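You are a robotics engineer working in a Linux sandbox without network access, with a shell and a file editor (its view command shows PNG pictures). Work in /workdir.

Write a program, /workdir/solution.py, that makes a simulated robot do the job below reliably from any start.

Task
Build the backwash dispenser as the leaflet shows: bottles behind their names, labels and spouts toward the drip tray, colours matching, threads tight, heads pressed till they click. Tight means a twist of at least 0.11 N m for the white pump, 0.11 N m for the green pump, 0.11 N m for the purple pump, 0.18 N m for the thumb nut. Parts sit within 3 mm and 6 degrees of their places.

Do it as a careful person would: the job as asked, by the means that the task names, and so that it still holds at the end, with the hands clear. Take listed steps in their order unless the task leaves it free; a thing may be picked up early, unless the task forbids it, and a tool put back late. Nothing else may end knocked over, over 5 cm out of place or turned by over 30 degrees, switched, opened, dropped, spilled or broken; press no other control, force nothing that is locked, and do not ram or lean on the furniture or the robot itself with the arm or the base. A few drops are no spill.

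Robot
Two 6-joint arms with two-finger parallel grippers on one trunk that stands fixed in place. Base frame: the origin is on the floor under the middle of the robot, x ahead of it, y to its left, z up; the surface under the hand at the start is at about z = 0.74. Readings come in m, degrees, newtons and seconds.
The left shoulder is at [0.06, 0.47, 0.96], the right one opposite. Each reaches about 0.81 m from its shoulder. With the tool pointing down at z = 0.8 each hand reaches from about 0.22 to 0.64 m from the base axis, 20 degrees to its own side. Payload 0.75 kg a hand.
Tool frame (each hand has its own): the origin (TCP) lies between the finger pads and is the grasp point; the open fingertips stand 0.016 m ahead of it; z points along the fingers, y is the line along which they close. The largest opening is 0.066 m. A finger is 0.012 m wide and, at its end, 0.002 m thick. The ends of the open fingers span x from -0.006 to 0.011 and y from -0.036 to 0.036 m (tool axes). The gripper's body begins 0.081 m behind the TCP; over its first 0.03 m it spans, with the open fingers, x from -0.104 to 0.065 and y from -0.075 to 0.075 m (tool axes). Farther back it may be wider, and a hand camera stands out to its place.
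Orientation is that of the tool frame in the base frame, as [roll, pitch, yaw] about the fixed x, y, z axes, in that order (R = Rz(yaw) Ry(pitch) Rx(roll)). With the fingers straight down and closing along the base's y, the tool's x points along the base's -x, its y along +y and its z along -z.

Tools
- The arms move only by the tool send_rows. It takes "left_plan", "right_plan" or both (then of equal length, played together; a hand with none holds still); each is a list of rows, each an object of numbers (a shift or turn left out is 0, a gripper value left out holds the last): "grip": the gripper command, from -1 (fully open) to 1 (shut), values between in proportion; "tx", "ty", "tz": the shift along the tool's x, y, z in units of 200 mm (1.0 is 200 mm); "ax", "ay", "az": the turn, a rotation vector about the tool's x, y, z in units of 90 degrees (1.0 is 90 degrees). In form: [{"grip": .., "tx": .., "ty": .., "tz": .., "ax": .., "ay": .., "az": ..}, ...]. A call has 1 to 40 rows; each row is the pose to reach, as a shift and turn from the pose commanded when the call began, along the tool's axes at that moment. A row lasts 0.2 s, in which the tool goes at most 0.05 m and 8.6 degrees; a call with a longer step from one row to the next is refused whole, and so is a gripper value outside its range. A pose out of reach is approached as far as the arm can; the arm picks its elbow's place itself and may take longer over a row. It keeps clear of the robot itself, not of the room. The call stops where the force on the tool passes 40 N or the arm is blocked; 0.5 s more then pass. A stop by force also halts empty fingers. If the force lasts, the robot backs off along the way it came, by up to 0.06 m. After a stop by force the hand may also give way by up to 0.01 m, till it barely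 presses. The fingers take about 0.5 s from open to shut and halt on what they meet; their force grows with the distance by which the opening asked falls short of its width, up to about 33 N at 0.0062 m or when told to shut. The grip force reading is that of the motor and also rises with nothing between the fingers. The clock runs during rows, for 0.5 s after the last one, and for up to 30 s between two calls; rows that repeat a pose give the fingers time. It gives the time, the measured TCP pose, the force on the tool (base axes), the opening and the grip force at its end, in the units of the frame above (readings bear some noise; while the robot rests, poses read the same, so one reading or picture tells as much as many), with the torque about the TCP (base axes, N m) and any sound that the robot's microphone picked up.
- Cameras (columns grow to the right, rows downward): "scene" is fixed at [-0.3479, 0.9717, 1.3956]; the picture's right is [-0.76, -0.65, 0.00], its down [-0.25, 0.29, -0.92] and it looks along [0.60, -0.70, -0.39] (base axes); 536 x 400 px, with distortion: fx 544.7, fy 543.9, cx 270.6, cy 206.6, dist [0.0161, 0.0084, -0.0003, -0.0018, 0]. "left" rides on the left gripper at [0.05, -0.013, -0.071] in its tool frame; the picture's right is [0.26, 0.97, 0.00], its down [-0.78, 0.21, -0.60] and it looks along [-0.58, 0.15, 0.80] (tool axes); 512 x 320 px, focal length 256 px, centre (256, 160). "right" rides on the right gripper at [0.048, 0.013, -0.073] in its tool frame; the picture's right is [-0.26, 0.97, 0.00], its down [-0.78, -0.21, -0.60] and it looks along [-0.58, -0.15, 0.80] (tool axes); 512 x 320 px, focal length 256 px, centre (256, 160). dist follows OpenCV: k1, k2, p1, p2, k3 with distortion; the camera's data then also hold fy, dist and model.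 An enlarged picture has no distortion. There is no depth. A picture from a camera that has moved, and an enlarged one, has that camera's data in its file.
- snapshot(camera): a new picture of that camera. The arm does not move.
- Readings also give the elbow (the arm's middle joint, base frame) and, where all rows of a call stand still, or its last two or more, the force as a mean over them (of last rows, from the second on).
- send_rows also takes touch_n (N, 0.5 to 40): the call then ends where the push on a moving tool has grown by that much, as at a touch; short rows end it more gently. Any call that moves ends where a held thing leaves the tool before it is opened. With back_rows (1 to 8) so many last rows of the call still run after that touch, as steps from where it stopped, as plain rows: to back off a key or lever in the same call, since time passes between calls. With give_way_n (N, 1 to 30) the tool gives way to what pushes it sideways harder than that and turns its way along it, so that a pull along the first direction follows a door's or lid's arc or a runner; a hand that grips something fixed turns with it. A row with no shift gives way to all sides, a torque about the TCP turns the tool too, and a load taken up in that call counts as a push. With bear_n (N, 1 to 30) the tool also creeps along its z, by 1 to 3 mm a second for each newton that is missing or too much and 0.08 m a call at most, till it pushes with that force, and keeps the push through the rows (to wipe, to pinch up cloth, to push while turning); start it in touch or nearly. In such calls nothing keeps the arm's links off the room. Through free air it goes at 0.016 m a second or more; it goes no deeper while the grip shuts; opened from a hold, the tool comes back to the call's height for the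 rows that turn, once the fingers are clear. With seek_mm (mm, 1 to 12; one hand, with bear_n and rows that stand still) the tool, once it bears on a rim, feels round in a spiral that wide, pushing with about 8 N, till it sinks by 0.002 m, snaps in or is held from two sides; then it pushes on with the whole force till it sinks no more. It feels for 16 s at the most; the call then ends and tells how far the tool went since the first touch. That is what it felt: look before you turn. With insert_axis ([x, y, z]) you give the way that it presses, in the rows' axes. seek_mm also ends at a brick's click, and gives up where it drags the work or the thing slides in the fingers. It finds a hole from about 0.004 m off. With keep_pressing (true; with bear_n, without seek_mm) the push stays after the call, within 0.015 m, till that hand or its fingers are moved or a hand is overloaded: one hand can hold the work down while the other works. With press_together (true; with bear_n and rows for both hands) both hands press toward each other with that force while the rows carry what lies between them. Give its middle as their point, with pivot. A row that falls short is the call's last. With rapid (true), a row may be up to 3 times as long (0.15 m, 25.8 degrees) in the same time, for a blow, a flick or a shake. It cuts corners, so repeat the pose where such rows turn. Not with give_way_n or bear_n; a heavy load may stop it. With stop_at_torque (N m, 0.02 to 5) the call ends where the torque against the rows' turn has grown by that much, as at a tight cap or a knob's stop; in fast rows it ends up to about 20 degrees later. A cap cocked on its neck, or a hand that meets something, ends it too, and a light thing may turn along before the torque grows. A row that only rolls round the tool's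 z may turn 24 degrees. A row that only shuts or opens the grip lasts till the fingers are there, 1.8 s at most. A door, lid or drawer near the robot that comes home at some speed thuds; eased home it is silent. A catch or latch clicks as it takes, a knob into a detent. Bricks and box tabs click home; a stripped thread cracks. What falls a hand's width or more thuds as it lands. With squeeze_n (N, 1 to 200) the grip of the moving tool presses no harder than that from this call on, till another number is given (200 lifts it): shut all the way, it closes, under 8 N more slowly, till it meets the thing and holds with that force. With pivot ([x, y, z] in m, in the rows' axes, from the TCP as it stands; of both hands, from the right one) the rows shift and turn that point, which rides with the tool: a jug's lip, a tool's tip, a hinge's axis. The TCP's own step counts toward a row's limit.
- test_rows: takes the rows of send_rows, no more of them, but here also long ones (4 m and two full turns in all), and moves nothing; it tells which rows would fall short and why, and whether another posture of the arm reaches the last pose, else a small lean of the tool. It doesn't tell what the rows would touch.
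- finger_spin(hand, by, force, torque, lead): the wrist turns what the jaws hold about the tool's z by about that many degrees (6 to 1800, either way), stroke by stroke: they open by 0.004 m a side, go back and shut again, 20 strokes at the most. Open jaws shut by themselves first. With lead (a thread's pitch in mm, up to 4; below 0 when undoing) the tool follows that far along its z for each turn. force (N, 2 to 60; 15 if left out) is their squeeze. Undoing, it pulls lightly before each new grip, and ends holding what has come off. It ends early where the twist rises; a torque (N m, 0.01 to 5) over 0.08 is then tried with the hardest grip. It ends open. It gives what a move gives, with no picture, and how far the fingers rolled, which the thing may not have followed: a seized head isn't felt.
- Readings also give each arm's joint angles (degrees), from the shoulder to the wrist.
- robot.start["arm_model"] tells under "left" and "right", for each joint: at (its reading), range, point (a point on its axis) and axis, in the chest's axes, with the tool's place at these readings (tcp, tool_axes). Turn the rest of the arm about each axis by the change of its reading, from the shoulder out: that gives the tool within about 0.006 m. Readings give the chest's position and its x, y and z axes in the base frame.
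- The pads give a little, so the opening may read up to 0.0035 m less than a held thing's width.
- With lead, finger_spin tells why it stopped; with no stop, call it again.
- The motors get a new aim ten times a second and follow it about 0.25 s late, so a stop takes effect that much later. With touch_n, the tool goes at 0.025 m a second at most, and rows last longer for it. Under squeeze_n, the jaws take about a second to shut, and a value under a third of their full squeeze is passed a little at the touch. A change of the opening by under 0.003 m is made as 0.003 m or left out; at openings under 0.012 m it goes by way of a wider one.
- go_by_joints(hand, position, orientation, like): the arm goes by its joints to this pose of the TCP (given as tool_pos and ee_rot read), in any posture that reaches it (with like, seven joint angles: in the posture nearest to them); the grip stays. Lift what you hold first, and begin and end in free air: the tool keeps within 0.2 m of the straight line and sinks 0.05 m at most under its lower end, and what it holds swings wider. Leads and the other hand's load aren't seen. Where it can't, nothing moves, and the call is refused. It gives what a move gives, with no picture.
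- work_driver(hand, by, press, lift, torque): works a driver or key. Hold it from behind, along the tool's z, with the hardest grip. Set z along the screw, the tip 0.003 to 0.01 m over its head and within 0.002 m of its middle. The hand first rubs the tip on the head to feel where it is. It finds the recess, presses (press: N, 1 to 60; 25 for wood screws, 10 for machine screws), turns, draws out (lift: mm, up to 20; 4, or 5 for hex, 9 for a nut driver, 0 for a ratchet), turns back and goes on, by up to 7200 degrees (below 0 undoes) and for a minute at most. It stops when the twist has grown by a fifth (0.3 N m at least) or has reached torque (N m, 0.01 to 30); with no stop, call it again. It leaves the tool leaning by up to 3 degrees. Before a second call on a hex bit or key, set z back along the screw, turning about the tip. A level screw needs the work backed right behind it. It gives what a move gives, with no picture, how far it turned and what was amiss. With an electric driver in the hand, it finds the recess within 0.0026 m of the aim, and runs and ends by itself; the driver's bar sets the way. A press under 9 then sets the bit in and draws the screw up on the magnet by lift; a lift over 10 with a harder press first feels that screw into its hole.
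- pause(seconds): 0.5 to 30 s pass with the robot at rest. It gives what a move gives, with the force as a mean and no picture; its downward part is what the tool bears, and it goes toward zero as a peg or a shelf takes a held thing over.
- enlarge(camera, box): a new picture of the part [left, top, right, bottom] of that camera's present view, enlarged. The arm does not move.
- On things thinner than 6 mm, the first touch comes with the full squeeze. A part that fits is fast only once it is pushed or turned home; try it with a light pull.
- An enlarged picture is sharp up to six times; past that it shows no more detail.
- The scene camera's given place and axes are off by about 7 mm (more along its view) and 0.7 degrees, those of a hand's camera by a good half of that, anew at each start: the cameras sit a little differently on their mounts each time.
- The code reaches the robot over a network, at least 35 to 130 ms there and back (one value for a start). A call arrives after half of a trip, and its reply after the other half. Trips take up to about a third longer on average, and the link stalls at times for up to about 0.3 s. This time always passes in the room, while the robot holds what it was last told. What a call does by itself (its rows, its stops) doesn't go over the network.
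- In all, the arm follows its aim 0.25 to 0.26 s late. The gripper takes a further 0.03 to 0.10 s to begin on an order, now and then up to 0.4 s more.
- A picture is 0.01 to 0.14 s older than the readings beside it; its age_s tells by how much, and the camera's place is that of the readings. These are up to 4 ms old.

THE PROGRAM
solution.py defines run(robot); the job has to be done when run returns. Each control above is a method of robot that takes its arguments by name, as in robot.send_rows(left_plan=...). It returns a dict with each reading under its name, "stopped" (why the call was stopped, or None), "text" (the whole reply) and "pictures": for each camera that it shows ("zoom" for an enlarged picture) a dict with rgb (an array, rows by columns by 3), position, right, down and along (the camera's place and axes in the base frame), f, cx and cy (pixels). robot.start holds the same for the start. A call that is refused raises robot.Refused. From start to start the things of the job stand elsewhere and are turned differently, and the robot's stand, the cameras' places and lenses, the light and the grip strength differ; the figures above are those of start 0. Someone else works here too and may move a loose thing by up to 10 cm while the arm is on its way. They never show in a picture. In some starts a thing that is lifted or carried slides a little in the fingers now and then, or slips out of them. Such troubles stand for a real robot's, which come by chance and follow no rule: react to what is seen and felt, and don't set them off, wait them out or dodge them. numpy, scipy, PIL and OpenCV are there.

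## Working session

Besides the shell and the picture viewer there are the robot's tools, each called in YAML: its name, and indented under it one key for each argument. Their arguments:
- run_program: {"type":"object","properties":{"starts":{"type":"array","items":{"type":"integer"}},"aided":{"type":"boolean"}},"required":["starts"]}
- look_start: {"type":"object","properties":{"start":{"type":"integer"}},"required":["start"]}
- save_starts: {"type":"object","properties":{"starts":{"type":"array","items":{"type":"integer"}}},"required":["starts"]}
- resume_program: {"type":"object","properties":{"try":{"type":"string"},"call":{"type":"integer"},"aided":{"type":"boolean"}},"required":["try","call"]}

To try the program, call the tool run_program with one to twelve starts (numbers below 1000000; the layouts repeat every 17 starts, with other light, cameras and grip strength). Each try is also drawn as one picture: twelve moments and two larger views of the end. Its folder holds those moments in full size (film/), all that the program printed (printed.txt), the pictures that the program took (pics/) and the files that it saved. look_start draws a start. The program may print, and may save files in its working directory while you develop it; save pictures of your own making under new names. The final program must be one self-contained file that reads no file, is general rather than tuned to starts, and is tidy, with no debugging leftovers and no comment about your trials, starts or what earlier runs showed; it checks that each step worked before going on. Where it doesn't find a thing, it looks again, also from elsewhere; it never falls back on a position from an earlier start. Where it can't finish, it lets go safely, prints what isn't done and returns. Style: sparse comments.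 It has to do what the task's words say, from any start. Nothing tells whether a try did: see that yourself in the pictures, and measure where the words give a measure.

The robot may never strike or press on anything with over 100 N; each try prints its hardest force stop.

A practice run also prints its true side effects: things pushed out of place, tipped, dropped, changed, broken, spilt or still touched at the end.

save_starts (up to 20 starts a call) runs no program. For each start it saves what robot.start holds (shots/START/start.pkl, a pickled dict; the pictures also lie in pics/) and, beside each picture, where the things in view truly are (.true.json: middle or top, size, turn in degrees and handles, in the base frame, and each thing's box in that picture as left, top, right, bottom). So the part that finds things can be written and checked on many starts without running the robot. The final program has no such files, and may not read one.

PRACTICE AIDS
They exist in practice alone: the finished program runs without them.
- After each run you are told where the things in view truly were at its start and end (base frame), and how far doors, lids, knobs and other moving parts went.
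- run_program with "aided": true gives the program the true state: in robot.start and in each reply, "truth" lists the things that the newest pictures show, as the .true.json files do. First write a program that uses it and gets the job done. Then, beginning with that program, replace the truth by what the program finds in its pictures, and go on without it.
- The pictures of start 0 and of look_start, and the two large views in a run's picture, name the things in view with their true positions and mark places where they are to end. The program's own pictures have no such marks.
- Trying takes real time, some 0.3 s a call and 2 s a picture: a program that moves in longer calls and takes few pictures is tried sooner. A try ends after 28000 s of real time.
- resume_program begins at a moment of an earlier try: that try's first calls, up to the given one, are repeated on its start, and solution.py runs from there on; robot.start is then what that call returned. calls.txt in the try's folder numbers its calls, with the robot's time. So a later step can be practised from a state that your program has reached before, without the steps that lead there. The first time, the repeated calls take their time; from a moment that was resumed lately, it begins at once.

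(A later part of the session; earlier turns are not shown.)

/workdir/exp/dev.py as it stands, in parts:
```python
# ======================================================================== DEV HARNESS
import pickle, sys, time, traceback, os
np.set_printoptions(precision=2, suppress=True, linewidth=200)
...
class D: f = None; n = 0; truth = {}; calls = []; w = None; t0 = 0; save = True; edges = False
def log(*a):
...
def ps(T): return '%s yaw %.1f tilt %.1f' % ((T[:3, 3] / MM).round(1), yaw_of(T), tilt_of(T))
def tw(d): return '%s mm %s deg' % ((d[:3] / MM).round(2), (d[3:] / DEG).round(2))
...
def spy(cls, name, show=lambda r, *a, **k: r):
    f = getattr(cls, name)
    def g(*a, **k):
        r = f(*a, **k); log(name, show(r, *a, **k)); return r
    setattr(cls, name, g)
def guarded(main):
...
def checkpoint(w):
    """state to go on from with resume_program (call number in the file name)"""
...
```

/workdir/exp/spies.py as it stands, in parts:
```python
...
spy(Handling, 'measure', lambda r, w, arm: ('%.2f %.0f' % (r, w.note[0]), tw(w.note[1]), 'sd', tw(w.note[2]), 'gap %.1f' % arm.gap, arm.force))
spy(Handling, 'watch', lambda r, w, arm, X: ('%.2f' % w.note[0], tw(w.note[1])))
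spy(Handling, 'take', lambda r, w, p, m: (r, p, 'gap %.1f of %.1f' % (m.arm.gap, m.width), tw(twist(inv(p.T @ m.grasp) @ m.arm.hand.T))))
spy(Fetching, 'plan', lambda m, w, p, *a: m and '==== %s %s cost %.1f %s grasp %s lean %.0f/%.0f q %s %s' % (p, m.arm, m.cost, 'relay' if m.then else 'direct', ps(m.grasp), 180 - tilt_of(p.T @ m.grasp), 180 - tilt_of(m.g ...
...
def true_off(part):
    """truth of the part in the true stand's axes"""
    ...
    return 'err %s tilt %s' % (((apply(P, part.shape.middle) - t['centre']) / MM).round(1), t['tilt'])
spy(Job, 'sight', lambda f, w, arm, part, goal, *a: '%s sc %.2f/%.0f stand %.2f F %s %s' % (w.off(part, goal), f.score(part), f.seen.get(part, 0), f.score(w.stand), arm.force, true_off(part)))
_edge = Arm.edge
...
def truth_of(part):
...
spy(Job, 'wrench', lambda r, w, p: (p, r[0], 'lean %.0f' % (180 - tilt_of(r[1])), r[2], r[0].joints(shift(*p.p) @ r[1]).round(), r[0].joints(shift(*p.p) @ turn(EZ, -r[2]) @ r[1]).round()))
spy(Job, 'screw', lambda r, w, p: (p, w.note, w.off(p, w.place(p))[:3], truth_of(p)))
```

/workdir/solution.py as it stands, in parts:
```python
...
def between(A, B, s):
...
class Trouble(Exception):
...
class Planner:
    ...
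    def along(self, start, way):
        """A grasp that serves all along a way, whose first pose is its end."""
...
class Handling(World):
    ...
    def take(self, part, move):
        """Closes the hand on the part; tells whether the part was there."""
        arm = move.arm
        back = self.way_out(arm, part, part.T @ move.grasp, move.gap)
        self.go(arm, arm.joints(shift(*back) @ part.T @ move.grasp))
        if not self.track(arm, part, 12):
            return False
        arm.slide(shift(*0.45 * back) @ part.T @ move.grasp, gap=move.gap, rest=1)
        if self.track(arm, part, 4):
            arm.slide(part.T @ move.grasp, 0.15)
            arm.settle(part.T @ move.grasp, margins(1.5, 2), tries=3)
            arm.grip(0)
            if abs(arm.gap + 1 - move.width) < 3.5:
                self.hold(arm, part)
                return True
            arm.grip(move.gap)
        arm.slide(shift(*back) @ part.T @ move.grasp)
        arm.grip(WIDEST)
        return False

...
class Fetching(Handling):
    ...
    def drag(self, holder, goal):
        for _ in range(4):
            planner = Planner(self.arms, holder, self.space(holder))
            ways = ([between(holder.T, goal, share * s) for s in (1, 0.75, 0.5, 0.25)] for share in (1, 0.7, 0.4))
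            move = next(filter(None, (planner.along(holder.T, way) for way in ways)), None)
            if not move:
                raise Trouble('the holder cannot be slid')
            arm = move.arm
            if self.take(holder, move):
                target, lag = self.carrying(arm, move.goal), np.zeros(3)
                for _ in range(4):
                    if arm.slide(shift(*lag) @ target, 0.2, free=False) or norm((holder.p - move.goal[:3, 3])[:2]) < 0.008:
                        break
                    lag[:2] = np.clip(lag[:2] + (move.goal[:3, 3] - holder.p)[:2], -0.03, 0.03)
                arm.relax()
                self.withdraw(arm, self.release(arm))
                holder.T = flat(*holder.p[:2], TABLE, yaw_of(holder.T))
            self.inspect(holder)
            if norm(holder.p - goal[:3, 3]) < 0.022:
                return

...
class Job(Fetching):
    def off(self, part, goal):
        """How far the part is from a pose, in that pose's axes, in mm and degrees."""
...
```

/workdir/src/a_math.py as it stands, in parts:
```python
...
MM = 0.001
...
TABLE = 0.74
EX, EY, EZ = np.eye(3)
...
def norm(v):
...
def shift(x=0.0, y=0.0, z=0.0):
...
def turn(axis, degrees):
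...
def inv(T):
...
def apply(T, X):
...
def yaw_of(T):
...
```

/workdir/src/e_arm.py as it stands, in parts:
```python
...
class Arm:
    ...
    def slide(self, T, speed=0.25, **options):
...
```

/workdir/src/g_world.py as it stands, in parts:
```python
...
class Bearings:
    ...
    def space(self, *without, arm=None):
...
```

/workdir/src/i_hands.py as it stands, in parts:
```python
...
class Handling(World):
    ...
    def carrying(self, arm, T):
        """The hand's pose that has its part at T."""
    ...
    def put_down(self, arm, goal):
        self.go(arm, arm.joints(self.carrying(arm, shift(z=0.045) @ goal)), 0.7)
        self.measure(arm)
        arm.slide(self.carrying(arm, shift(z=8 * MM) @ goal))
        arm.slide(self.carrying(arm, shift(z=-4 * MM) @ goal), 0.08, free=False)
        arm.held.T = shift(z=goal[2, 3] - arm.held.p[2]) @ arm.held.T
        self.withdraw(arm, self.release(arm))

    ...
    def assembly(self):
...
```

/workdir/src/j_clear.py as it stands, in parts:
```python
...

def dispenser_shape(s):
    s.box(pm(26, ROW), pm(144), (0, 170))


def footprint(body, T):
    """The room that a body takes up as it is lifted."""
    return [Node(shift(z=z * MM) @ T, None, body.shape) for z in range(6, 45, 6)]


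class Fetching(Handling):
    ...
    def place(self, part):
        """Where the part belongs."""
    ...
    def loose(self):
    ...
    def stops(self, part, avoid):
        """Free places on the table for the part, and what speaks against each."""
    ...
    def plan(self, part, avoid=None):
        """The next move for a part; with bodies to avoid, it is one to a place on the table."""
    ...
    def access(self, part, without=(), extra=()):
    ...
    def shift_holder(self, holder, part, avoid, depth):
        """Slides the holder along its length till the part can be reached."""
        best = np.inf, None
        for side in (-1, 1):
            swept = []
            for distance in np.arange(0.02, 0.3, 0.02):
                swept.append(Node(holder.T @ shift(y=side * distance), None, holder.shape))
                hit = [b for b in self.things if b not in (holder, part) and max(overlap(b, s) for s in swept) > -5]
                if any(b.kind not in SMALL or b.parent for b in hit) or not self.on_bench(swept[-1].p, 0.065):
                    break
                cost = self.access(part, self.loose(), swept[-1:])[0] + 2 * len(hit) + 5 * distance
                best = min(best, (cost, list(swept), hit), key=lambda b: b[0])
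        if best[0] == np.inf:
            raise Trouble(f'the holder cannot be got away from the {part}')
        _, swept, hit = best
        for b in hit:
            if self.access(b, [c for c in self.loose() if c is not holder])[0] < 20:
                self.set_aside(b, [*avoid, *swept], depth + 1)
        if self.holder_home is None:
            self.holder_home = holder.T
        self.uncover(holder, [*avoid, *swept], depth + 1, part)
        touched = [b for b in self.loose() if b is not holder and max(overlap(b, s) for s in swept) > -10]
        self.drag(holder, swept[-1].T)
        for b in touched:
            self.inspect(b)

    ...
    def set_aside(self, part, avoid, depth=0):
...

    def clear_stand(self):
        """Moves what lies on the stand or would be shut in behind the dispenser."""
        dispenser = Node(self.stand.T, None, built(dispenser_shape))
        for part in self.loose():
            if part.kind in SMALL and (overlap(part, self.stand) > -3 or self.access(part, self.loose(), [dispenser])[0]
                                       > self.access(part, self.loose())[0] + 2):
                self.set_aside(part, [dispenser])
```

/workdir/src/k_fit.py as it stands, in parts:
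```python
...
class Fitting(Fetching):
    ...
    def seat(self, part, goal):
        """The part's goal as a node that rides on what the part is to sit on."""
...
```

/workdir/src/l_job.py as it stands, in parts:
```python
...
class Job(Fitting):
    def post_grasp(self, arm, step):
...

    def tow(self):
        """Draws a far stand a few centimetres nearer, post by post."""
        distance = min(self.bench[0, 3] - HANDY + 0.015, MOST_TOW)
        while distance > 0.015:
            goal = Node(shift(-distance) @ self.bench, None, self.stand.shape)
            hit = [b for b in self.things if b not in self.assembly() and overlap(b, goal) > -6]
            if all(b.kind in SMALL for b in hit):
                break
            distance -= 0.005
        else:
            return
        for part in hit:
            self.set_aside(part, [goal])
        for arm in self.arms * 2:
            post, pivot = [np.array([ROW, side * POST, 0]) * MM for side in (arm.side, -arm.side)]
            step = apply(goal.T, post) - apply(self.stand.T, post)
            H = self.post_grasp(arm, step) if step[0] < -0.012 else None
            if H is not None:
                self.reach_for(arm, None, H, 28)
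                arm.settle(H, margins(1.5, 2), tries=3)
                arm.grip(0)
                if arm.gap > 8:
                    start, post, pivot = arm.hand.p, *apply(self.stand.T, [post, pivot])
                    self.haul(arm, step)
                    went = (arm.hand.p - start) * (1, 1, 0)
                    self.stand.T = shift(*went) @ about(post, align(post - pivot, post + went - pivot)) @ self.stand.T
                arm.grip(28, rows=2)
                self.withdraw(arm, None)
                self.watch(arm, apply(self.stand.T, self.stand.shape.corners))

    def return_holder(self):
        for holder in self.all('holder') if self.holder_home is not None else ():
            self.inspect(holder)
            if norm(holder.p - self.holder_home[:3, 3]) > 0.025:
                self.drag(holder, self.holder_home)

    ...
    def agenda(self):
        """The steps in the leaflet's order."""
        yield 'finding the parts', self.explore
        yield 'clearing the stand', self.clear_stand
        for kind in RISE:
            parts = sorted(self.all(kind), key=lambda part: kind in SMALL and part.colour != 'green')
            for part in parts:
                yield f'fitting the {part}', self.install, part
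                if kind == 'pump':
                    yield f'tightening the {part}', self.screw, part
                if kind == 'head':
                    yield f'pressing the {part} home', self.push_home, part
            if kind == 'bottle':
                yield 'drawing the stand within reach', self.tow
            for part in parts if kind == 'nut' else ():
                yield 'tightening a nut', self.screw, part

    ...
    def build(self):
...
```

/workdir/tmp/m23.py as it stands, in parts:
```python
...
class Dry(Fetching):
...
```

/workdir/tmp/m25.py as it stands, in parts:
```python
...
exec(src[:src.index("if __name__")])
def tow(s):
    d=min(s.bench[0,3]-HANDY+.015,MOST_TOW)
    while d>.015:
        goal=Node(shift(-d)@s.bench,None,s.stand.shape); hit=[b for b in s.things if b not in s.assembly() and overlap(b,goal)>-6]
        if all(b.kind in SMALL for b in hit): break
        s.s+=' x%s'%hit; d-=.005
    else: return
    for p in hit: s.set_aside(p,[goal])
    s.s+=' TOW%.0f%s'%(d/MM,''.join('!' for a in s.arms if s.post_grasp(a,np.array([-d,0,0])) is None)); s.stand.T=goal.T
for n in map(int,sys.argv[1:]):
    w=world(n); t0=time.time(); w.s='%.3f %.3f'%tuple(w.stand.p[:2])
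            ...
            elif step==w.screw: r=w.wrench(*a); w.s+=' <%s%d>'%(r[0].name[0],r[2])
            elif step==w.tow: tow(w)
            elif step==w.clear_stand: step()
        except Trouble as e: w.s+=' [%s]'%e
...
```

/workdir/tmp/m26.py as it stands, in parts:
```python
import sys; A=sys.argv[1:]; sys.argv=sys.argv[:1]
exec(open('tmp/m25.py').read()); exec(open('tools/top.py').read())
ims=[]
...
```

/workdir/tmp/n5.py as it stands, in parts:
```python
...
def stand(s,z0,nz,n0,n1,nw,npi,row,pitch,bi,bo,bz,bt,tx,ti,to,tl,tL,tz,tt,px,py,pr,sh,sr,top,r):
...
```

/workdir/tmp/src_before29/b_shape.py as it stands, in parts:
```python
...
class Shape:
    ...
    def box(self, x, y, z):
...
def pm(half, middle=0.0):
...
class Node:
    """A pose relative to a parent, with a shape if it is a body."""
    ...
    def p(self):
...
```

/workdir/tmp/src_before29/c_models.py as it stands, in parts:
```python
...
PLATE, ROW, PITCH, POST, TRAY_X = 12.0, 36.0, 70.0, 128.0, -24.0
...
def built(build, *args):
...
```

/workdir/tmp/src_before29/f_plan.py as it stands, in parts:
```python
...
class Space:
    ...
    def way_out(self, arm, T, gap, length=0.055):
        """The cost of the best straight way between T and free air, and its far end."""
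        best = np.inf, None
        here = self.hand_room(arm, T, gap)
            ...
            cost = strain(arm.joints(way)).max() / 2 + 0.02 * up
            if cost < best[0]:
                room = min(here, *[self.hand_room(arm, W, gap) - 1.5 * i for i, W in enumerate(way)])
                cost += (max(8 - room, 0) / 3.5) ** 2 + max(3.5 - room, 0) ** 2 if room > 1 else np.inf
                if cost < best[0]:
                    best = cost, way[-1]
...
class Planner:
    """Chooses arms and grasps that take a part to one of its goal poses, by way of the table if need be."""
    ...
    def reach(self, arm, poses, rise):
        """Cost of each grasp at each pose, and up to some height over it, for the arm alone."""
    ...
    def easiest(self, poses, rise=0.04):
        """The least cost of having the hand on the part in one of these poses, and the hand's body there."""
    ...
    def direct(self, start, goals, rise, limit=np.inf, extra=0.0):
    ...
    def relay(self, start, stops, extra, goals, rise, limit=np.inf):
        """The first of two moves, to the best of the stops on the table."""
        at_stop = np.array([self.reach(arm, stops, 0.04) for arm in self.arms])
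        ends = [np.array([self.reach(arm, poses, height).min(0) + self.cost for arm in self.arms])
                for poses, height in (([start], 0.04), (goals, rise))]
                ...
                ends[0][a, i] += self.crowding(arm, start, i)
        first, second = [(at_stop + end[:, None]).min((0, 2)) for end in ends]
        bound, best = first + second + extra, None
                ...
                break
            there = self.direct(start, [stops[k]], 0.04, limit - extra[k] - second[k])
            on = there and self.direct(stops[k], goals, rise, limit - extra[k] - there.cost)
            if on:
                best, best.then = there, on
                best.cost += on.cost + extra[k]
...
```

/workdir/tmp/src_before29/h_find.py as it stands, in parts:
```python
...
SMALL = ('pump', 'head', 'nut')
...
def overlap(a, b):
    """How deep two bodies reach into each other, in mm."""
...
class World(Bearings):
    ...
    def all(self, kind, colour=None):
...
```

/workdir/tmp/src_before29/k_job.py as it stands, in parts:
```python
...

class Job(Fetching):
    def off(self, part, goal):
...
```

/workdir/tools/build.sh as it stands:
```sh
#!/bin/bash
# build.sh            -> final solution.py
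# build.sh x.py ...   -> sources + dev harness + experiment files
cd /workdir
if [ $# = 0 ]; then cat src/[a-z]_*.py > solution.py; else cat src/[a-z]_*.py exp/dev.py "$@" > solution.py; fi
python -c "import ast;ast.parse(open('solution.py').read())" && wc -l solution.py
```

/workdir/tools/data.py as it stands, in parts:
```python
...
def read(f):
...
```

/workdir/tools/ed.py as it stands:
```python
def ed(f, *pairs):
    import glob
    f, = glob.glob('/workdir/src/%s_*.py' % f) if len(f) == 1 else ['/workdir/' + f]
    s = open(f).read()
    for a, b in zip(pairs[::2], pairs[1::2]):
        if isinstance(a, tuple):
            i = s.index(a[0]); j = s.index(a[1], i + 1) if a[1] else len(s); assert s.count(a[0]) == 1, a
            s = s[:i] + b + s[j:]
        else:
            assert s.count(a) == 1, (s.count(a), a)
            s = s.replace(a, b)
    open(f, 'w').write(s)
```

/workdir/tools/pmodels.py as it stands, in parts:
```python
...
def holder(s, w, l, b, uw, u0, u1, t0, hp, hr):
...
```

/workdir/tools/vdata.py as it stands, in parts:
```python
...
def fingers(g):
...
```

View /workdir/tmp/a.png

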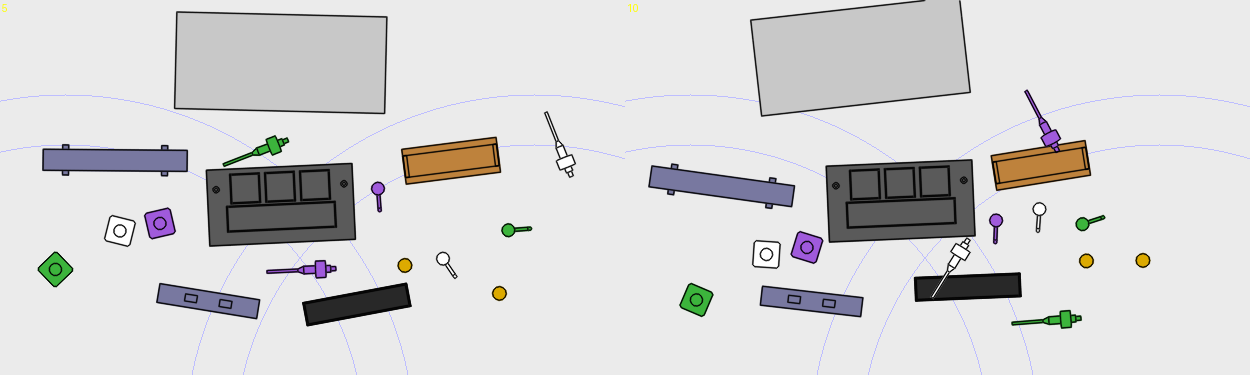

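```bash
cd /workdir && cat > tmp/p2.py <<'EOF'
from ed import ed
ed('f', """        at_stop = np.array([self.reach(arm, stops, 0.04) for arm in self.arms])
""", """        drops = [shift(z=5 * MM * (self.part.kind == 'bar')) @ T for T in stops]
        at_stop = [np.array([self.reach(arm, poses, 0.04) for arm in self.arms]) for poses in (drops, stops)]
""", "[(at_stop + end[:, None]).min((0, 2)) for end in ends]", "[(at + end[:, None]).min((0, 2)) for at, end in zip(at_stop, ends)]",
"self.direct(start, [stops[k]], 0.04,", "self.direct(start, [drops[k]], 0.04,",
"best, best.then = there, on", "best, best.then, best.goal = there, on, stops[k]")
ed('i', """        arm.slide(self.carrying(arm, shift(z=8 * MM) @ goal))
        arm.slide(self.carrying(arm, shift(z=-4 * MM) @ goal), 0.08, free=False)
""", """        H = self.carrying(arm, goal)
        H[2, 3] += max(TABLE - apply(H, arm.fingers.shape.corners)[:, 2].min(), 0)
        arm.slide(shift(z=8 * MM) @ H)
        arm.slide(shift(z=-4 * MM) @ H, 0.08, free=False)
""")
ed('j', "                best = min(best, (cost, list(swept), hit), key=lambda b: b[0])",
"""                if cost < best[0]:
                    cost += 0.3 * planner.easiest([swept[-1].T], 0)[0]
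                best = min(best, (cost, list(swept), hit), key=lambda b: b[0])""",
"""        best = np.inf, None
        for side in (-1, 1):""", """        planner, best = Planner(self.arms, holder, self.space(*self.loose())), (np.inf, None)
        for side in (-1, 1):""",
("    def clear_stand(self):", None), "", ("def dispenser_shape(s):", "def footprint("), "")
s=open('src/j_clear.py').read().rstrip('\n')+'\n'; open('src/j_clear.py','w').write(s)
ed('l', ("HANDY =", "class Job"), '''MOST_TOW = 0.04, 12       # how far the stand may be drawn and turned


def dispenser_shape(s):
    s.box(pm(26, ROW), pm(144), (0, 170))


''', ("    def tow(self):", "        for arm in self.arms * 2:"), '''    def best_stand(self, effort):
        """The pose near its first one in which the stand makes for the least effort."""
        home, best = self.stand.T, (effort(), None)
        for share, turned in itertools.product((0.5, 1), (0, -0.5, 0.5, -1, 1)):
            self.stand.T = shift(-share * MOST_TOW[0]) @ self.bench @ turn(EZ, share * turned * MOST_TOW[1])
            hit = [b for b in self.things if b not in self.assembly() and overlap(b, self.stand) > -6]
            cost = 2 + share + abs(turned) + len(hit)
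            if cost < best[0] and self.stand.p[0] < home[0, 3] and all(b.kind in SMALL for b in hit):
                best = min(best, (cost + effort(), self.stand.T), key=lambda b: b[0])
        self.stand.T = home
        return best[1]

    def tow(self, effort):
        """Draws the stand a few centimetres nearer, post by post, if that spares much effort."""
        goal = Node(self.best_stand(effort), None, self.stand.shape)
        if goal.rel is None:
            return
        for part in self.loose():
            if overlap(part, goal) > -6:
                self.set_aside(part, [goal])
        self.draw_stand(goal)

    def draw_stand(self, goal):
''', "    def return_holder(self):", '''    def clear_stand(self):
        """Moves what lies on the stand or would be shut in behind the dispenser."""
        dispenser = Node(np.eye(4), self.stand, built(dispenser_shape))
        for part in self.loose():
            def effort(*extra):
                return self.access(part, self.loose(), extra)[0]
            if part.kind in SMALL and effort() > 12:
                self.tow(effort)
            if part.kind in SMALL and (overlap(part, self.stand) > -3 or effort(dispenser) > effort() + 2):
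                self.set_aside(part, [dispenser])

    def stretch(self):
        """How awkward the bar and the pumps will be to fit."""
        move = self.plan(*self.all('bar'))
        far = [min(norm((self.place(pump)[:3, 3] - arm.shoulder)[:2]) for arm in self.arms) for pump in self.all('pump')]
        return (move.cost if move else 50) + max(max(far) - 0.69, 0) / 0.007

    def return_holder(self):''', "'drawing the stand within reach', self.tow", "'drawing the stand within reach', self.tow, self.stretch")
ed('tmp/m25.py', ("def tow(s):", "for n in map"), '''def draw_stand(s,goal):
    s.s+=' TOW%.0f/%.0f'%((s.stand.p-goal.p)[0]/MM,yaw_of(inv(s.stand.T)@goal.T))
    for a in s.arms:
        post=np.array([ROW,a.side*POST,0])*MM; step=apply(goal.T,post)-apply(s.stand.T,post)
        if s.post_grasp(a,step) is None: s.s+='!'
    s.stand.T=goal.T
Dry.draw_stand=draw_stand
''', """            elif step==w.tow: tow(w)
            elif step==w.clear_stand: step()""", "            elif step in (w.tow,w.clear_stand): step(*a)")
EOF
PYTHONPATH=tools python tmp/p2.py; cat > tools/dry.sh <<'EOF'
cd /workdir; export OMP_NUM_THREADS=1 OPENBLAS_NUM_THREADS=1
(python tmp/m25.py 0 2 4 6 8 10 12 14 16 > tmp/o1.txt 2>&1 & python tmp/m25.py 1 3 5 7 9 11 13 15 > tmp/o2.txt 2>&1; wait); sort -n tmp/o1.txt tmp/o2.txt
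EOF
chmod +x tools/dry.sh; tools/dry.sh
```

```text
0 0.598 -0.007 pug:R6> tr:R8> bog:L7> TOW40/12 ba:L13> <l130> <r80> pug:R2 <l55> pup:R2 <r70> puw:R3 <l100>>> 46s
1 0.593 0.103 pug:L4> tr:L6 TOW40/6 ba:L3> <l150> <r55> pug:L2 <l110> DRAG-219(3)(2) pup:R10> pup:L2 <l50> puw:R2> puw:L2 <l140>>>> DRAG219(3)(2) 56s
2 0.574 0.024 tr:L7 gr:L5> TOW40/12 ba:L9> <l150> <r100> pug:R2 <l80> DRAG-180(2) pup:R3> pup:R2 <r80> puw:R5 <l120>>>> DRAG180(1) 60s
3 0.529 -0.031 tr:R5 ba:L6> ba:R5> puw:R2> <l110> <r150> pug:R2 <r80> puw:L2 <l80> pup:R3> pup:R1 <r120>> 53s
4 0.534 -0.030 tr:R5 gr:L5> TOW40/12 ba:L15> <l150> <r150> pug:R3 <r100> puw:R2 <l110> DRAG-137(1) pup:R3 <r130>> DRAG137(1) 43s
5 0.541 0.039 TOW40/6 pug:L9> tr:L5 ba:L4> <l150> <r110> pug:L2 <l110> puw:R4 <l150> pup:R4> pup:R2 <r90>> 26s
6 0.492 -0.033 ba:L4> <l140> <r150> DRAG-120(1) pug:R4 <r100> pup:R2 <r140> puw:R5> puw:L2 <l110> DRAG120(1) 19s
7 0.538 -0.000 tr:R6> TOW40/6 ba:L3 <l150> <r140> pug:L1 <l80> puw:R3 <l130> DRAG-180(4) pup:R2 <r110>> DRAG180(4) 30s
8 0.557 0.077 puw:R4> tr:L6 TOW40/-0 ba:L2> <l150> <r90> pug:R3 <l110> puw:L2 <l150> DRAG-139(5) pup:R9> pup:R2 <l60>> hep:R5> DRAG139(4) 34s
9 0.550 0.051 tr:L6 TOW40/12 ba:L3> <l150> <r100> pug:R2 <l110> puw:R3> puw:L1 <l150> DRAG-140(1) pup:R2 <r80> heg:R5>> DRAG140(1) 48s
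10 0.549 0.050 puw:R3> tr:L5 bop:L5 ba:L5> <l140> <r90> pug:R4 <l80> DRAG-276(13) pup:R2 <r60> puw:L1 <l110>>> DRAG276(13) 24s
11 0.577 -0.073 tr:R6 bow:L5>> TOW40/12 ba:L5 pup:R2>> <l110> <r130> pug:R1 <r90> pup:R2 <r110> DRAG-220(8) puw:R7> puw:R2 <l80>> DRAG220(8) 70s
12 0.588 0.084 tr:L6> TOW40/0 ba:L4> <l150> <r70> pug:R2> pug:L2 <l100> DRAG60(1) pup:R12> pup:L2 <r55> puw:R2> puw:L2 <l130>>> DRAG-60(1) 69s
13 0.541 0.069 pug:R4> ba:L3> DRAG59(1) puw:R2> DRAG-177(6) nu:R8 <l150> <r80> pug:R4 <l90> pup:R2 <r55> puw:L1 <l130>>>> DRAG118(3) 39s
14 0.575 0.023 tr:R7> TOW40/6 ba:L3> pup:R2> DRAG-258(11) <l150> <r90> pug:R3 <l80> pup:R2 <r80> puw:R4 <l120>>> DRAG258(12) 42s
15 0.532 0.005 pup:R2> tr:L6> TOW40/12 ba:L15> DRAG-120(2) <l150> <r140> pug:R5 <l90> pup:R1 <r110> puw:R6 <l130>> DRAG120(2) 60s
16 0.528 0.013 tr:R7> ba:L5 <l130> <r120>> DRAG-120(3) pug:R5> pug:L2 <l80> pup:R2 <r90> puw:R2> puw:L2 <l110>> DRAG120(2) 47s
```

```bash
cd /workdir && cat > tmp/p3.py <<'EOF'
from ed import ed
ed('j', ("            ways = (", "            arm = move.arm"), """            moves = [(planner.along(holder.T, [between(holder.T, goal, share * s) for s in (1, 0.75, 0.5, 0.25)]), share)
                     for share in (1, 0.7, 0.45)]
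            move = min(moves, key=lambda m: m[0].cost - 25 * m[1] if m[0] else np.inf)[0]
            if not move:
                raise Trouble('the holder cannot be slid')
""")
ed('exp/spies.py', ("spy(Handling, 'watch'", "spy(Handling, 'take'"), "spy(Handling, 'find_stand', lambda r, w, arm: (arm, '%.2f' % w.note[0], tw(w.note[1]), ps(w.stand.T)))\n",
("spy(Job, 'sight'", "_edge ="), "spy(Job, 'sight', lambda f, w, arm, part, seat, *a: '%s sc %.2f F %s %s' % (w.off(part, seat.T), f, arm.force, true_off(part)))\n",
("spy(Job, 'screw'", None), """Job.noted = lambda w: log('stroke', *w.note)
spy(Handling, 'haul', lambda r, w, arm, step: (step / MM, arm.force, arm.gap))
""")
EOF
PYTHONPATH=tools python tmp/p3.py; cat > exp/full.py <<'EOF'
import builtins
def print(*a):
    builtins.print('[%d]' % D.n, *a); log('PRINT', *a)
    if sys.exc_info()[0] and issubclass(sys.exc_info()[0], Trouble):
        log(' < '.join(f.name for f in traceback.extract_tb(sys.exc_info()[2])[::-1] if f.name != 'g'))
        D.troubles += 1
        if D.troubles > D.most: raise RuntimeError('too many troubles')
D.troubles, D.most = 0, 7
_persist = Job.persist
def persist(self, step, *a):
    name = getattr(step, '__name__', '')
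    r = _persist(self, step, *a)
    log('STEP', name, a if a and isinstance(a[0], Part) else '', r, a and isinstance(a[0], Part) and truth_of(a[0]), 'clock', self.link.reading['clock'], 'real %.0f' % (time.time() - D.t0)); checkpoint(self)
    return r
Job.persist = persist
@guarded
def run(robot):
    D.w = Job(robot); D.w.build()
EOF
sed -i 's/    setattr(cls, name, g)/    g.__name__ = name; setattr(cls, name, g)/' exp/dev.py
tools/build.sh exp/spies.py exp/full.py; python -m pyflakes solution.py 2>/dev/null | head; df -h /workdir | tail -1; free -m
```

```text
2579 solution.py
/dev/vda        252G  3.6G   78G   5% /
               total        used        free      shared  buff/cache   available
Mem:            3984         346        3545          13         328        3638
Swap:              0           0           0
```

run_program:
  starts: [51,56,57,61]
  aided: true

```text
start 51: the program crashed; ended at 79 s after 56 calls; force stops 0; side effects: none; picture: runs/029_start51/film.png
truly, at the start (base frame, m): shampoo refill bottle middle [0.527, 0.346, 0.802], turned -87.0 degrees; conditioner refill bottle middle [0.449, 0.448, 0.802], turned 71.0 degrees; toner refill bottle middle [0.583, 0.26, 0.802], turned -82.0 degrees; locking bar middle [0.669, 0.354, 0.758], turned -84.0 degrees; drip tray middle [0.426, -0.145, 0.749], turned -87.0 degrees; drip grid middle [0.395, 0.218, 0.755], turned -103.0 degrees; white pump middle [0.452, -0.434, 0.755], turned 64.0 degrees; white pump head middle [0.572, -0.353, 0.749], turned -44.0 degrees; green pump middle [0.472, -0.069, 0.759], turned 120.0 degrees; green pump head middle [0.665, -0.503, 0.749], turned -13.0 degrees; purple pump middle [0.394, -0.481, 0.755], turned 49.0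 degrees; purple pump head middle [0.556, -0.277, 0.749], turned -96.0 degrees; thumb nut middle [0.386, -0.377, 0.748], turned -159.0 degrees; thumb nut middle [0.442, -0.318, 0.748], turned -112.0 degrees; pump holder middle [0.664, -0.303, 0.796], turned -87.0 degrees; dispenser stand middle [0.593, -0.007, 0.804], turned -87.0 degrees
truly, at the end (base frame, m): shampoo refill bottle middle [0.527, 0.346, 0.802], turned -87.0 degrees; conditioner refill bottle middle [0.449, 0.448, 0.802], turned 71.0 degrees; toner refill bottle middle [0.583, 0.26, 0.802], turned -82.0 degrees; locking bar middle [0.669, 0.354, 0.758], turned -84.0 degrees; drip tray middle [0.426, -0.145, 0.749], turned -87.0 degrees; drip grid middle [0.395, 0.218, 0.755], turned -103.0 degrees; white pump middle [0.452, -0.434, 0.755], turned 64.0 degrees; white pump head middle [0.572, -0.353, 0.749], turned -44.0 degrees; green pump middle [0.472, -0.069, 0.759], turned 120.0 degrees; green pump head middle [0.665, -0.503, 0.749], turned -13.0 degrees; purple pump middle [0.394, -0.481, 0.755], turned 49.0 degrees; purple pump head middle [0.556, -0.277, 0.749], turned -96.0 degrees; thumb nut middle [0.386, -0.377, 0.748], turned -159.0 degrees; thumb nut middle [0.442, -0.318, 0.748], turned -112.0 degrees; pump holder middle [0.664, -0.303, 0.796], turned -87.0 degrees; dispenser stand middle [0.593, -0.007, 0.804], turned -87.0 degrees
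Traceback (most recent call last):
  File "solution.py", line 2491, in run
    try: main(robot)
         ~~~~^^^^^^^
  File "solution.py", line 2579, in run
    D.w = Job(robot); D.w.build()
                      ~~~~~~~~~^^
  File "solution.py", line 2421, in build
    if not self.persist(*step):
           ~~~~~~~~~~~~^^^^^^^
  File "solution.py", line 2573, in persist
    r = _persist(self, step, *a)
  File "solution.py", line 2376, in persist
    step(*arguments)
    ~~~~^^^^^^^^^^^^
  File "solution.py", line 1732, in explore
    self.survey()
    ~~~~~~~~~~~^^
  File "solution.py", line 1646, in survey
    self.discover(arm, wide)
    ~~~~~~~~~~~~~^^^^^^^^^^^
  File "solution.py", line 2486, in g
    r = f(*a, **k); log(name, show(r, *a, **k)); return r
                    ~~~^^^^^^^^^^^^^^^^^^^^^^^^
  File "solution.py", line 2443, in log
    print('[%d]' % D.n, *a, file=D.f)
    ~~~~~^^^^^^^^^^^^^^^^^^^^^^^^^^^^
TypeError: print() got an unexpected keyword argument 'file'

During handling of the above exception, another exception occurred:

Traceback (most recent call last):
  File "solution.py", line 2492, in run
    except Exception: log(traceback.format_exc()); print(traceback.format_exc().splitlines()[-1])
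                      ~~~^^^^^^^^^^^^^^^^^^^^^^^^
  File "solution.py", line 2443, in log
    print('[%d]' % D.n, *a, file=D.f)
    ~~~~~^^^^^^^^^^^^^^^^^^^^^^^^^^^^
TypeError: print() got an unexpected keyword argument 'file'

start 56: the program crashed; ended at 89 s after 55 calls; force stops 0; side effects: none; picture: runs/029_start56/film.png
truly, at the start (base frame, m): shampoo refill bottle middle [0.489, 0.362, 0.802], turned -104.0 degrees; conditioner refill bottle middle [0.412, 0.49, 0.802], turned -46.0 degrees; toner refill bottle middle [0.504, 0.282, 0.802], turned -77.0 degrees; locking bar middle [0.627, 0.368, 0.758], turned -90.0 degrees; drip tray middle [0.339, -0.11, 0.749], turned -80.0 degrees; drip grid middle [0.346, 0.184, 0.755], turned -99.0 degrees; white pump middle [0.657, -0.514, 0.755], turned -65.0 degrees; white pump head middle [0.414, -0.289, 0.749], turned -56.0 degrees; green pump middle [0.645, 0.09, 0.755], turned 112.0 degrees; green pump head middle [0.486, -0.429, 0.749], turned 4.0 degrees; purple pump middle [0.408, -0.001, 0.755], turned 93.0 degrees; purple pump head middle [0.553, -0.152, 0.749], turned -85.0 degrees; thumb nut middle [0.42, -0.209, 0.748], turned -56.0 degrees; thumb nut middle [0.364, -0.398, 0.748], turned 87.0 degrees; pump holder middle [0.627, -0.303, 0.796], turned -83.0 degrees; dispenser stand middle [0.537, 0.039, 0.804], turned -87.0 degrees
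truly, at the end (base frame, m): shampoo refill bottle middle [0.489, 0.362, 0.802], turned -104.0 degrees; conditioner refill bottle middle [0.412, 0.49, 0.802], turned -46.0 degrees; toner refill bottle middle [0.504, 0.282, 0.802], turned -77.0 degrees; locking bar middle [0.627, 0.368, 0.758], turned -90.0 degrees; drip tray middle [0.339, -0.11, 0.749], turned -80.0 degrees; drip grid middle [0.346, 0.184, 0.755], turned -99.0 degrees; white pump middle [0.657, -0.514, 0.755], turned -65.0 degrees; white pump head middle [0.414, -0.289, 0.749], turned -56.0 degrees; green pump middle [0.645, 0.09, 0.755], turned 112.0 degrees; green pump head middle [0.486, -0.429, 0.749], turned 4.0 degrees; purple pump middle [0.408, -0.001, 0.755], turned 93.0 degrees; purple pump head middle [0.553, -0.152, 0.749], turned -85.0 degrees; thumb nut middle [0.42, -0.209, 0.748], turned -56.0 degrees; thumb nut middle [0.364, -0.398, 0.748], turned 87.0 degrees; pump holder middle [0.627, -0.303, 0.796], turned -83.0 degrees; dispenser stand middle [0.537, 0.039, 0.804], turned -87.0 degrees
Traceback (most recent call last):
  File "solution.py", line 2491, in run
    try: main(robot)
         ~~~~^^^^^^^
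  File "solution.py", line 2579, in run
    D.w = Job(robot); D.w.build()
                      ~~~~~~~~~^^
  File "solution.py", line 2421, in build
    if not self.persist(*step):
           ~~~~~~~~~~~~^^^^^^^
  File "solution.py", line 2573, in persist
    r = _persist(self, step, *a)
  File "solution.py", line 2376, in persist
    step(*arguments)
    ~~~~^^^^^^^^^^^^
  File "solution.py", line 1732, in explore
    self.survey()
    ~~~~~~~~~~~^^
  File "solution.py", line 1646, in survey
    self.discover(arm, wide)
    ~~~~~~~~~~~~~^^^^^^^^^^^
  File "solution.py", line 2486, in g
    r = f(*a, **k); log(name, show(r, *a, **k)); return r
                    ~~~^^^^^^^^^^^^^^^^^^^^^^^^
  File "solution.py", line 2443, in log
    print('[%d]' % D.n, *a, file=D.f)
    ~~~~~^^^^^^^^^^^^^^^^^^^^^^^^^^^^
TypeError: print() got an unexpected keyword argument 'file'

During handling of the above exception, another exception occurred:

Traceback (most recent call last):
  File "solution.py", line 2492, in run
    except Exception: log(traceback.format_exc()); print(traceback.format_exc().splitlines()[-1])
                      ~~~^^^^^^^^^^^^^^^^^^^^^^^^
  File "solution.py", line 2443, in log
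    print('[%d]' % D.n, *a, file=D.f)
    ~~~~~^^^^^^^^^^^^^^^^^^^^^^^^^^^^
TypeError: print() got an unexpected keyword argument 'file'

start 57: the program crashed; ended at 76 s after 56 calls; force stops 0; side effects: none; picture: runs/029_start57/film.png
truly, at the start (base frame, m): shampoo refill bottle middle [0.397, 0.31, 0.802], turned -16.0 degrees; conditioner refill bottle middle [0.382, 0.476, 0.802], turned -67.0 degrees; toner refill bottle middle [0.386, 0.165, 0.802], turned -58.0 degrees; locking bar middle [0.523, 0.305, 0.758], turned -93.0 degrees; drip tray middle [0.302, -0.173, 0.749], turned -93.0 degrees; drip grid middle [0.277, 0.076, 0.755], turned 101.0 degrees; white pump middle [0.704, -0.206, 0.752], turned 103.0 degrees; white pump head middle [0.412, -0.359, 0.749], turned -86.0 degrees; green pump middle [0.533, -0.289, 0.759], turned 87.0 degrees; green pump head middle [0.41, -0.41, 0.749], turned -90.0 degrees; purple pump middle [0.331, -0.396, 0.755], turned 116.0 degrees; purple pump head middle [0.386, -0.287, 0.749], turned -25.0 degrees; thumb nut middle [0.368, -0.081, 0.748], turned 38.0 degrees; pump holder middle [0.497, -0.334, 0.796], turned -89.0 degrees; dispenser stand middle [0.484, -0.035, 0.804], turned -89.0 degrees; bar rest middle [0.523, 0.305, 0.747], turned -93.0 degrees
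truly, at the end (base frame, m): shampoo refill bottle middle [0.397, 0.31, 0.802], turned -16.0 degrees; conditioner refill bottle middle [0.382, 0.476, 0.802], turned -67.0 degrees; toner refill bottle middle [0.386, 0.165, 0.802], turned -58.0 degrees; locking bar middle [0.523, 0.305, 0.758], turned -93.0 degrees; drip tray middle [0.302, -0.173, 0.749], turned -93.0 degrees; drip grid middle [0.277, 0.076, 0.755], turned 101.0 degrees; white pump middle [0.704, -0.206, 0.752], turned 103.0 degrees; white pump head middle [0.412, -0.359, 0.749], turned -86.0 degrees; green pump middle [0.533, -0.289, 0.759], turned 87.0 degrees; green pump head middle [0.41, -0.41, 0.749], turned -90.0 degrees; purple pump middle [0.331, -0.396, 0.755], turned 116.0 degrees; purple pump head middle [0.386, -0.287, 0.749], turned -25.0 degrees; thumb nut middle [0.284, -0.423, 0.748], turned 30.0 degrees; thumb nut middle [0.368, -0.081, 0.748], turned 38.0 degrees; pump holder middle [0.497, -0.334, 0.796], turned -89.0 degrees; dispenser stand middle [0.484, -0.035, 0.804], turned -89.0 degrees
Traceback (most recent call last):
  File "solution.py", line 2491, in run
    try: main(robot)
         ~~~~^^^^^^^
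  File "solution.py", line 2579, in run
    D.w = Job(robot); D.w.build()
                      ~~~~~~~~~^^
  File "solution.py", line 2421, in build
    if not self.persist(*step):
           ~~~~~~~~~~~~^^^^^^^
  File "solution.py", line 2573, in persist
    r = _persist(self, step, *a)
  File "solution.py", line 2376, in persist
    step(*arguments)
    ~~~~^^^^^^^^^^^^
  File "solution.py", line 1732, in explore
    self.survey()
    ~~~~~~~~~~~^^
  File "solution.py", line 1646, in survey
    self.discover(arm, wide)
    ~~~~~~~~~~~~~^^^^^^^^^^^
  File "solution.py", line 2486, in g
    r = f(*a, **k); log(name, show(r, *a, **k)); return r
                    ~~~^^^^^^^^^^^^^^^^^^^^^^^^
  File "solution.py", line 2443, in log
    print('[%d]' % D.n, *a, file=D.f)
    ~~~~~^^^^^^^^^^^^^^^^^^^^^^^^^^^^
TypeError: print() got an unexpected keyword argument 'file'

During handling of the above exception, another exception occurred:

Traceback (most recent call last):
  File "solution.py", line 2492, in run
    except Exception: log(traceback.format_exc()); print(traceback.format_exc().splitlines()[-1])
                      ~~~^^^^^^^^^^^^^^^^^^^^^^^^
  File "solution.py", line 2443, in log
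    print('[%d]' % D.n, *a, file=D.f)
    ~~~~~^^^^^^^^^^^^^^^^^^^^^^^^^^^^
TypeError: print() got an unexpected keyword argument 'file'

start 61: the program crashed; ended at 97 s after 65 calls; force stops 0; side effects: none; picture: runs/029_start61/film.png
truly, at the start (base frame, m): shampoo refill bottle middle [0.442, 0.318, 0.802], turned -94.0 degrees; conditioner refill bottle middle [0.351, 0.458, 0.802], turned -113.0 degrees; toner refill bottle middle [0.456, 0.237, 0.802], turned -107.0 degrees; locking bar middle [0.579, 0.402, 0.758], turned -98.0 degrees; drip tray middle [0.376, -0.091, 0.749], turned -88.0 degrees; drip grid middle [0.347, 0.221, 0.755], turned -97.0 degrees; white pump middle [0.418, -0.053, 0.76], turned -30.0 degrees; white pump head middle [0.518, -0.235, 0.749], turned -94.0 degrees; green pump middle [0.308, -0.247, 0.755], turned 94.0 degrees; green pump head middle [0.507, -0.338, 0.749], turned 18.0 degrees; purple pump middle [0.708, -0.241, 0.752], turned -57.0 degrees; purple pump head middle [0.494, -0.148, 0.749], turned -93.0 degrees; thumb nut middle [0.43, -0.435, 0.748], turned 90.0 degrees; thumb nut middle [0.429, -0.322, 0.748], turned 100.0 degrees; dispenser stand middle [0.545, 0.046, 0.804], turned -88.0 degrees; pump holder middle [0.619, -0.24, 0.796], turned -81.0 degrees
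truly, at the end (base frame, m): shampoo refill bottle middle [0.442, 0.318, 0.802], turned -94.0 degrees; conditioner refill bottle middle [0.351, 0.458, 0.802], turned -113.0 degrees; toner refill bottle middle [0.456, 0.237, 0.802], turned -107.0 degrees; locking bar middle [0.579, 0.402, 0.758], turned -98.0 degrees; drip tray middle [0.376, -0.091, 0.749], turned -88.0 degrees; drip grid middle [0.347, 0.221, 0.755], turned -97.0 degrees; white pump middle [0.418, -0.053, 0.76], turned -30.0 degrees; white pump head middle [0.518, -0.235, 0.749], turned -94.0 degrees; green pump middle [0.308, -0.247, 0.755], turned 94.0 degrees; green pump head middle [0.507, -0.338, 0.749], turned 18.0 degrees; purple pump middle [0.708, -0.241, 0.752], turned -57.0 degrees; purple pump head middle [0.494, -0.148, 0.749], turned -93.0 degrees; thumb nut middle [0.43, -0.435, 0.748], turned 90.0 degrees; thumb nut middle [0.429, -0.322, 0.748], turned 100.0 degrees; pump holder middle [0.619, -0.24, 0.796], turned -81.0 degrees; dispenser stand middle [0.545, 0.046, 0.804], turned -88.0 degrees
Traceback (most recent call last):
  File "solution.py", line 2491, in run
    try: main(robot)
         ~~~~^^^^^^^
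  File "solution.py", line 2579, in run
    D.w = Job(robot); D.w.build()
                      ~~~~~~~~~^^
  File "solution.py", line 2421, in build
    if not self.persist(*step):
           ~~~~~~~~~~~~^^^^^^^
  File "solution.py", line 2573, in persist
    r = _persist(self, step, *a)
  File "solution.py", line 2376, in persist
    step(*arguments)
    ~~~~^^^^^^^^^^^^
  File "solution.py", line 1732, in explore
    self.survey()
    ~~~~~~~~~~~^^
  File "solution.py", line 1646, in survey
    self.discover(arm, wide)
    ~~~~~~~~~~~~~^^^^^^^^^^^
  File "solution.py", line 2486, in g
    r = f(*a, **k); log(name, show(r, *a, **k)); return r
                    ~~~^^^^^^^^^^^^^^^^^^^^^^^^
  File "solution.py", line 2443, in log
    print('[%d]' % D.n, *a, file=D.f)
    ~~~~~^^^^^^^^^^^^^^^^^^^^^^^^^^^^
TypeError: print() got an unexpected keyword argument 'file'

During handling of the above exception, another exception occurred:

Traceback (most recent call last):
  File "solution.py", line 2492, in run
    except Exception: log(traceback.format_exc()); print(traceback.format_exc().splitlines()[-1])
                      ~~~^^^^^^^^^^^^^^^^^^^^^^^^
  File "solution.py", line 2443, in log
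    print('[%d]' % D.n, *a, file=D.f)
    ~~~~~^^^^^^^^^^^^^^^^^^^^^^^^^^^^
TypeError: print() got an unexpected keyword argument 'file'
```

```bash
cd /workdir && sed -i "s/    print('\[%d\]' % D.n, \*a, file=D.f)/    builtins.print('[%d]' % D.n, *a, file=D.f)/; s/^import pickle, sys, time, traceback, os/import pickle, sys, time, traceback, os, builtins/; s/; print(traceback.format_exc()/; builtins.print(traceback.format_exc()/" exp/dev.py && sed -i "s/    builtins.print('\[%d\]' % D.n, \*a); log('PRINT', \*a)/    log('PRINT', *a)/" exp/full.py && grep -n "print" exp/dev.py exp/full.py && tools/build.sh exp/spies.py exp/full.py
```

```text
exp/dev.py:5:np.set_printoptions(precision=2, suppress=True, linewidth=200)
exp/dev.py:10:    builtins.print('[%d]' % D.n, *a, file=D.f)
exp/dev.py:59:        except Exception: log(traceback.format_exc()); builtins.print(traceback.format_exc().splitlines()[-1])
exp/full.py:2:def print(*a):
2579 solution.py
```

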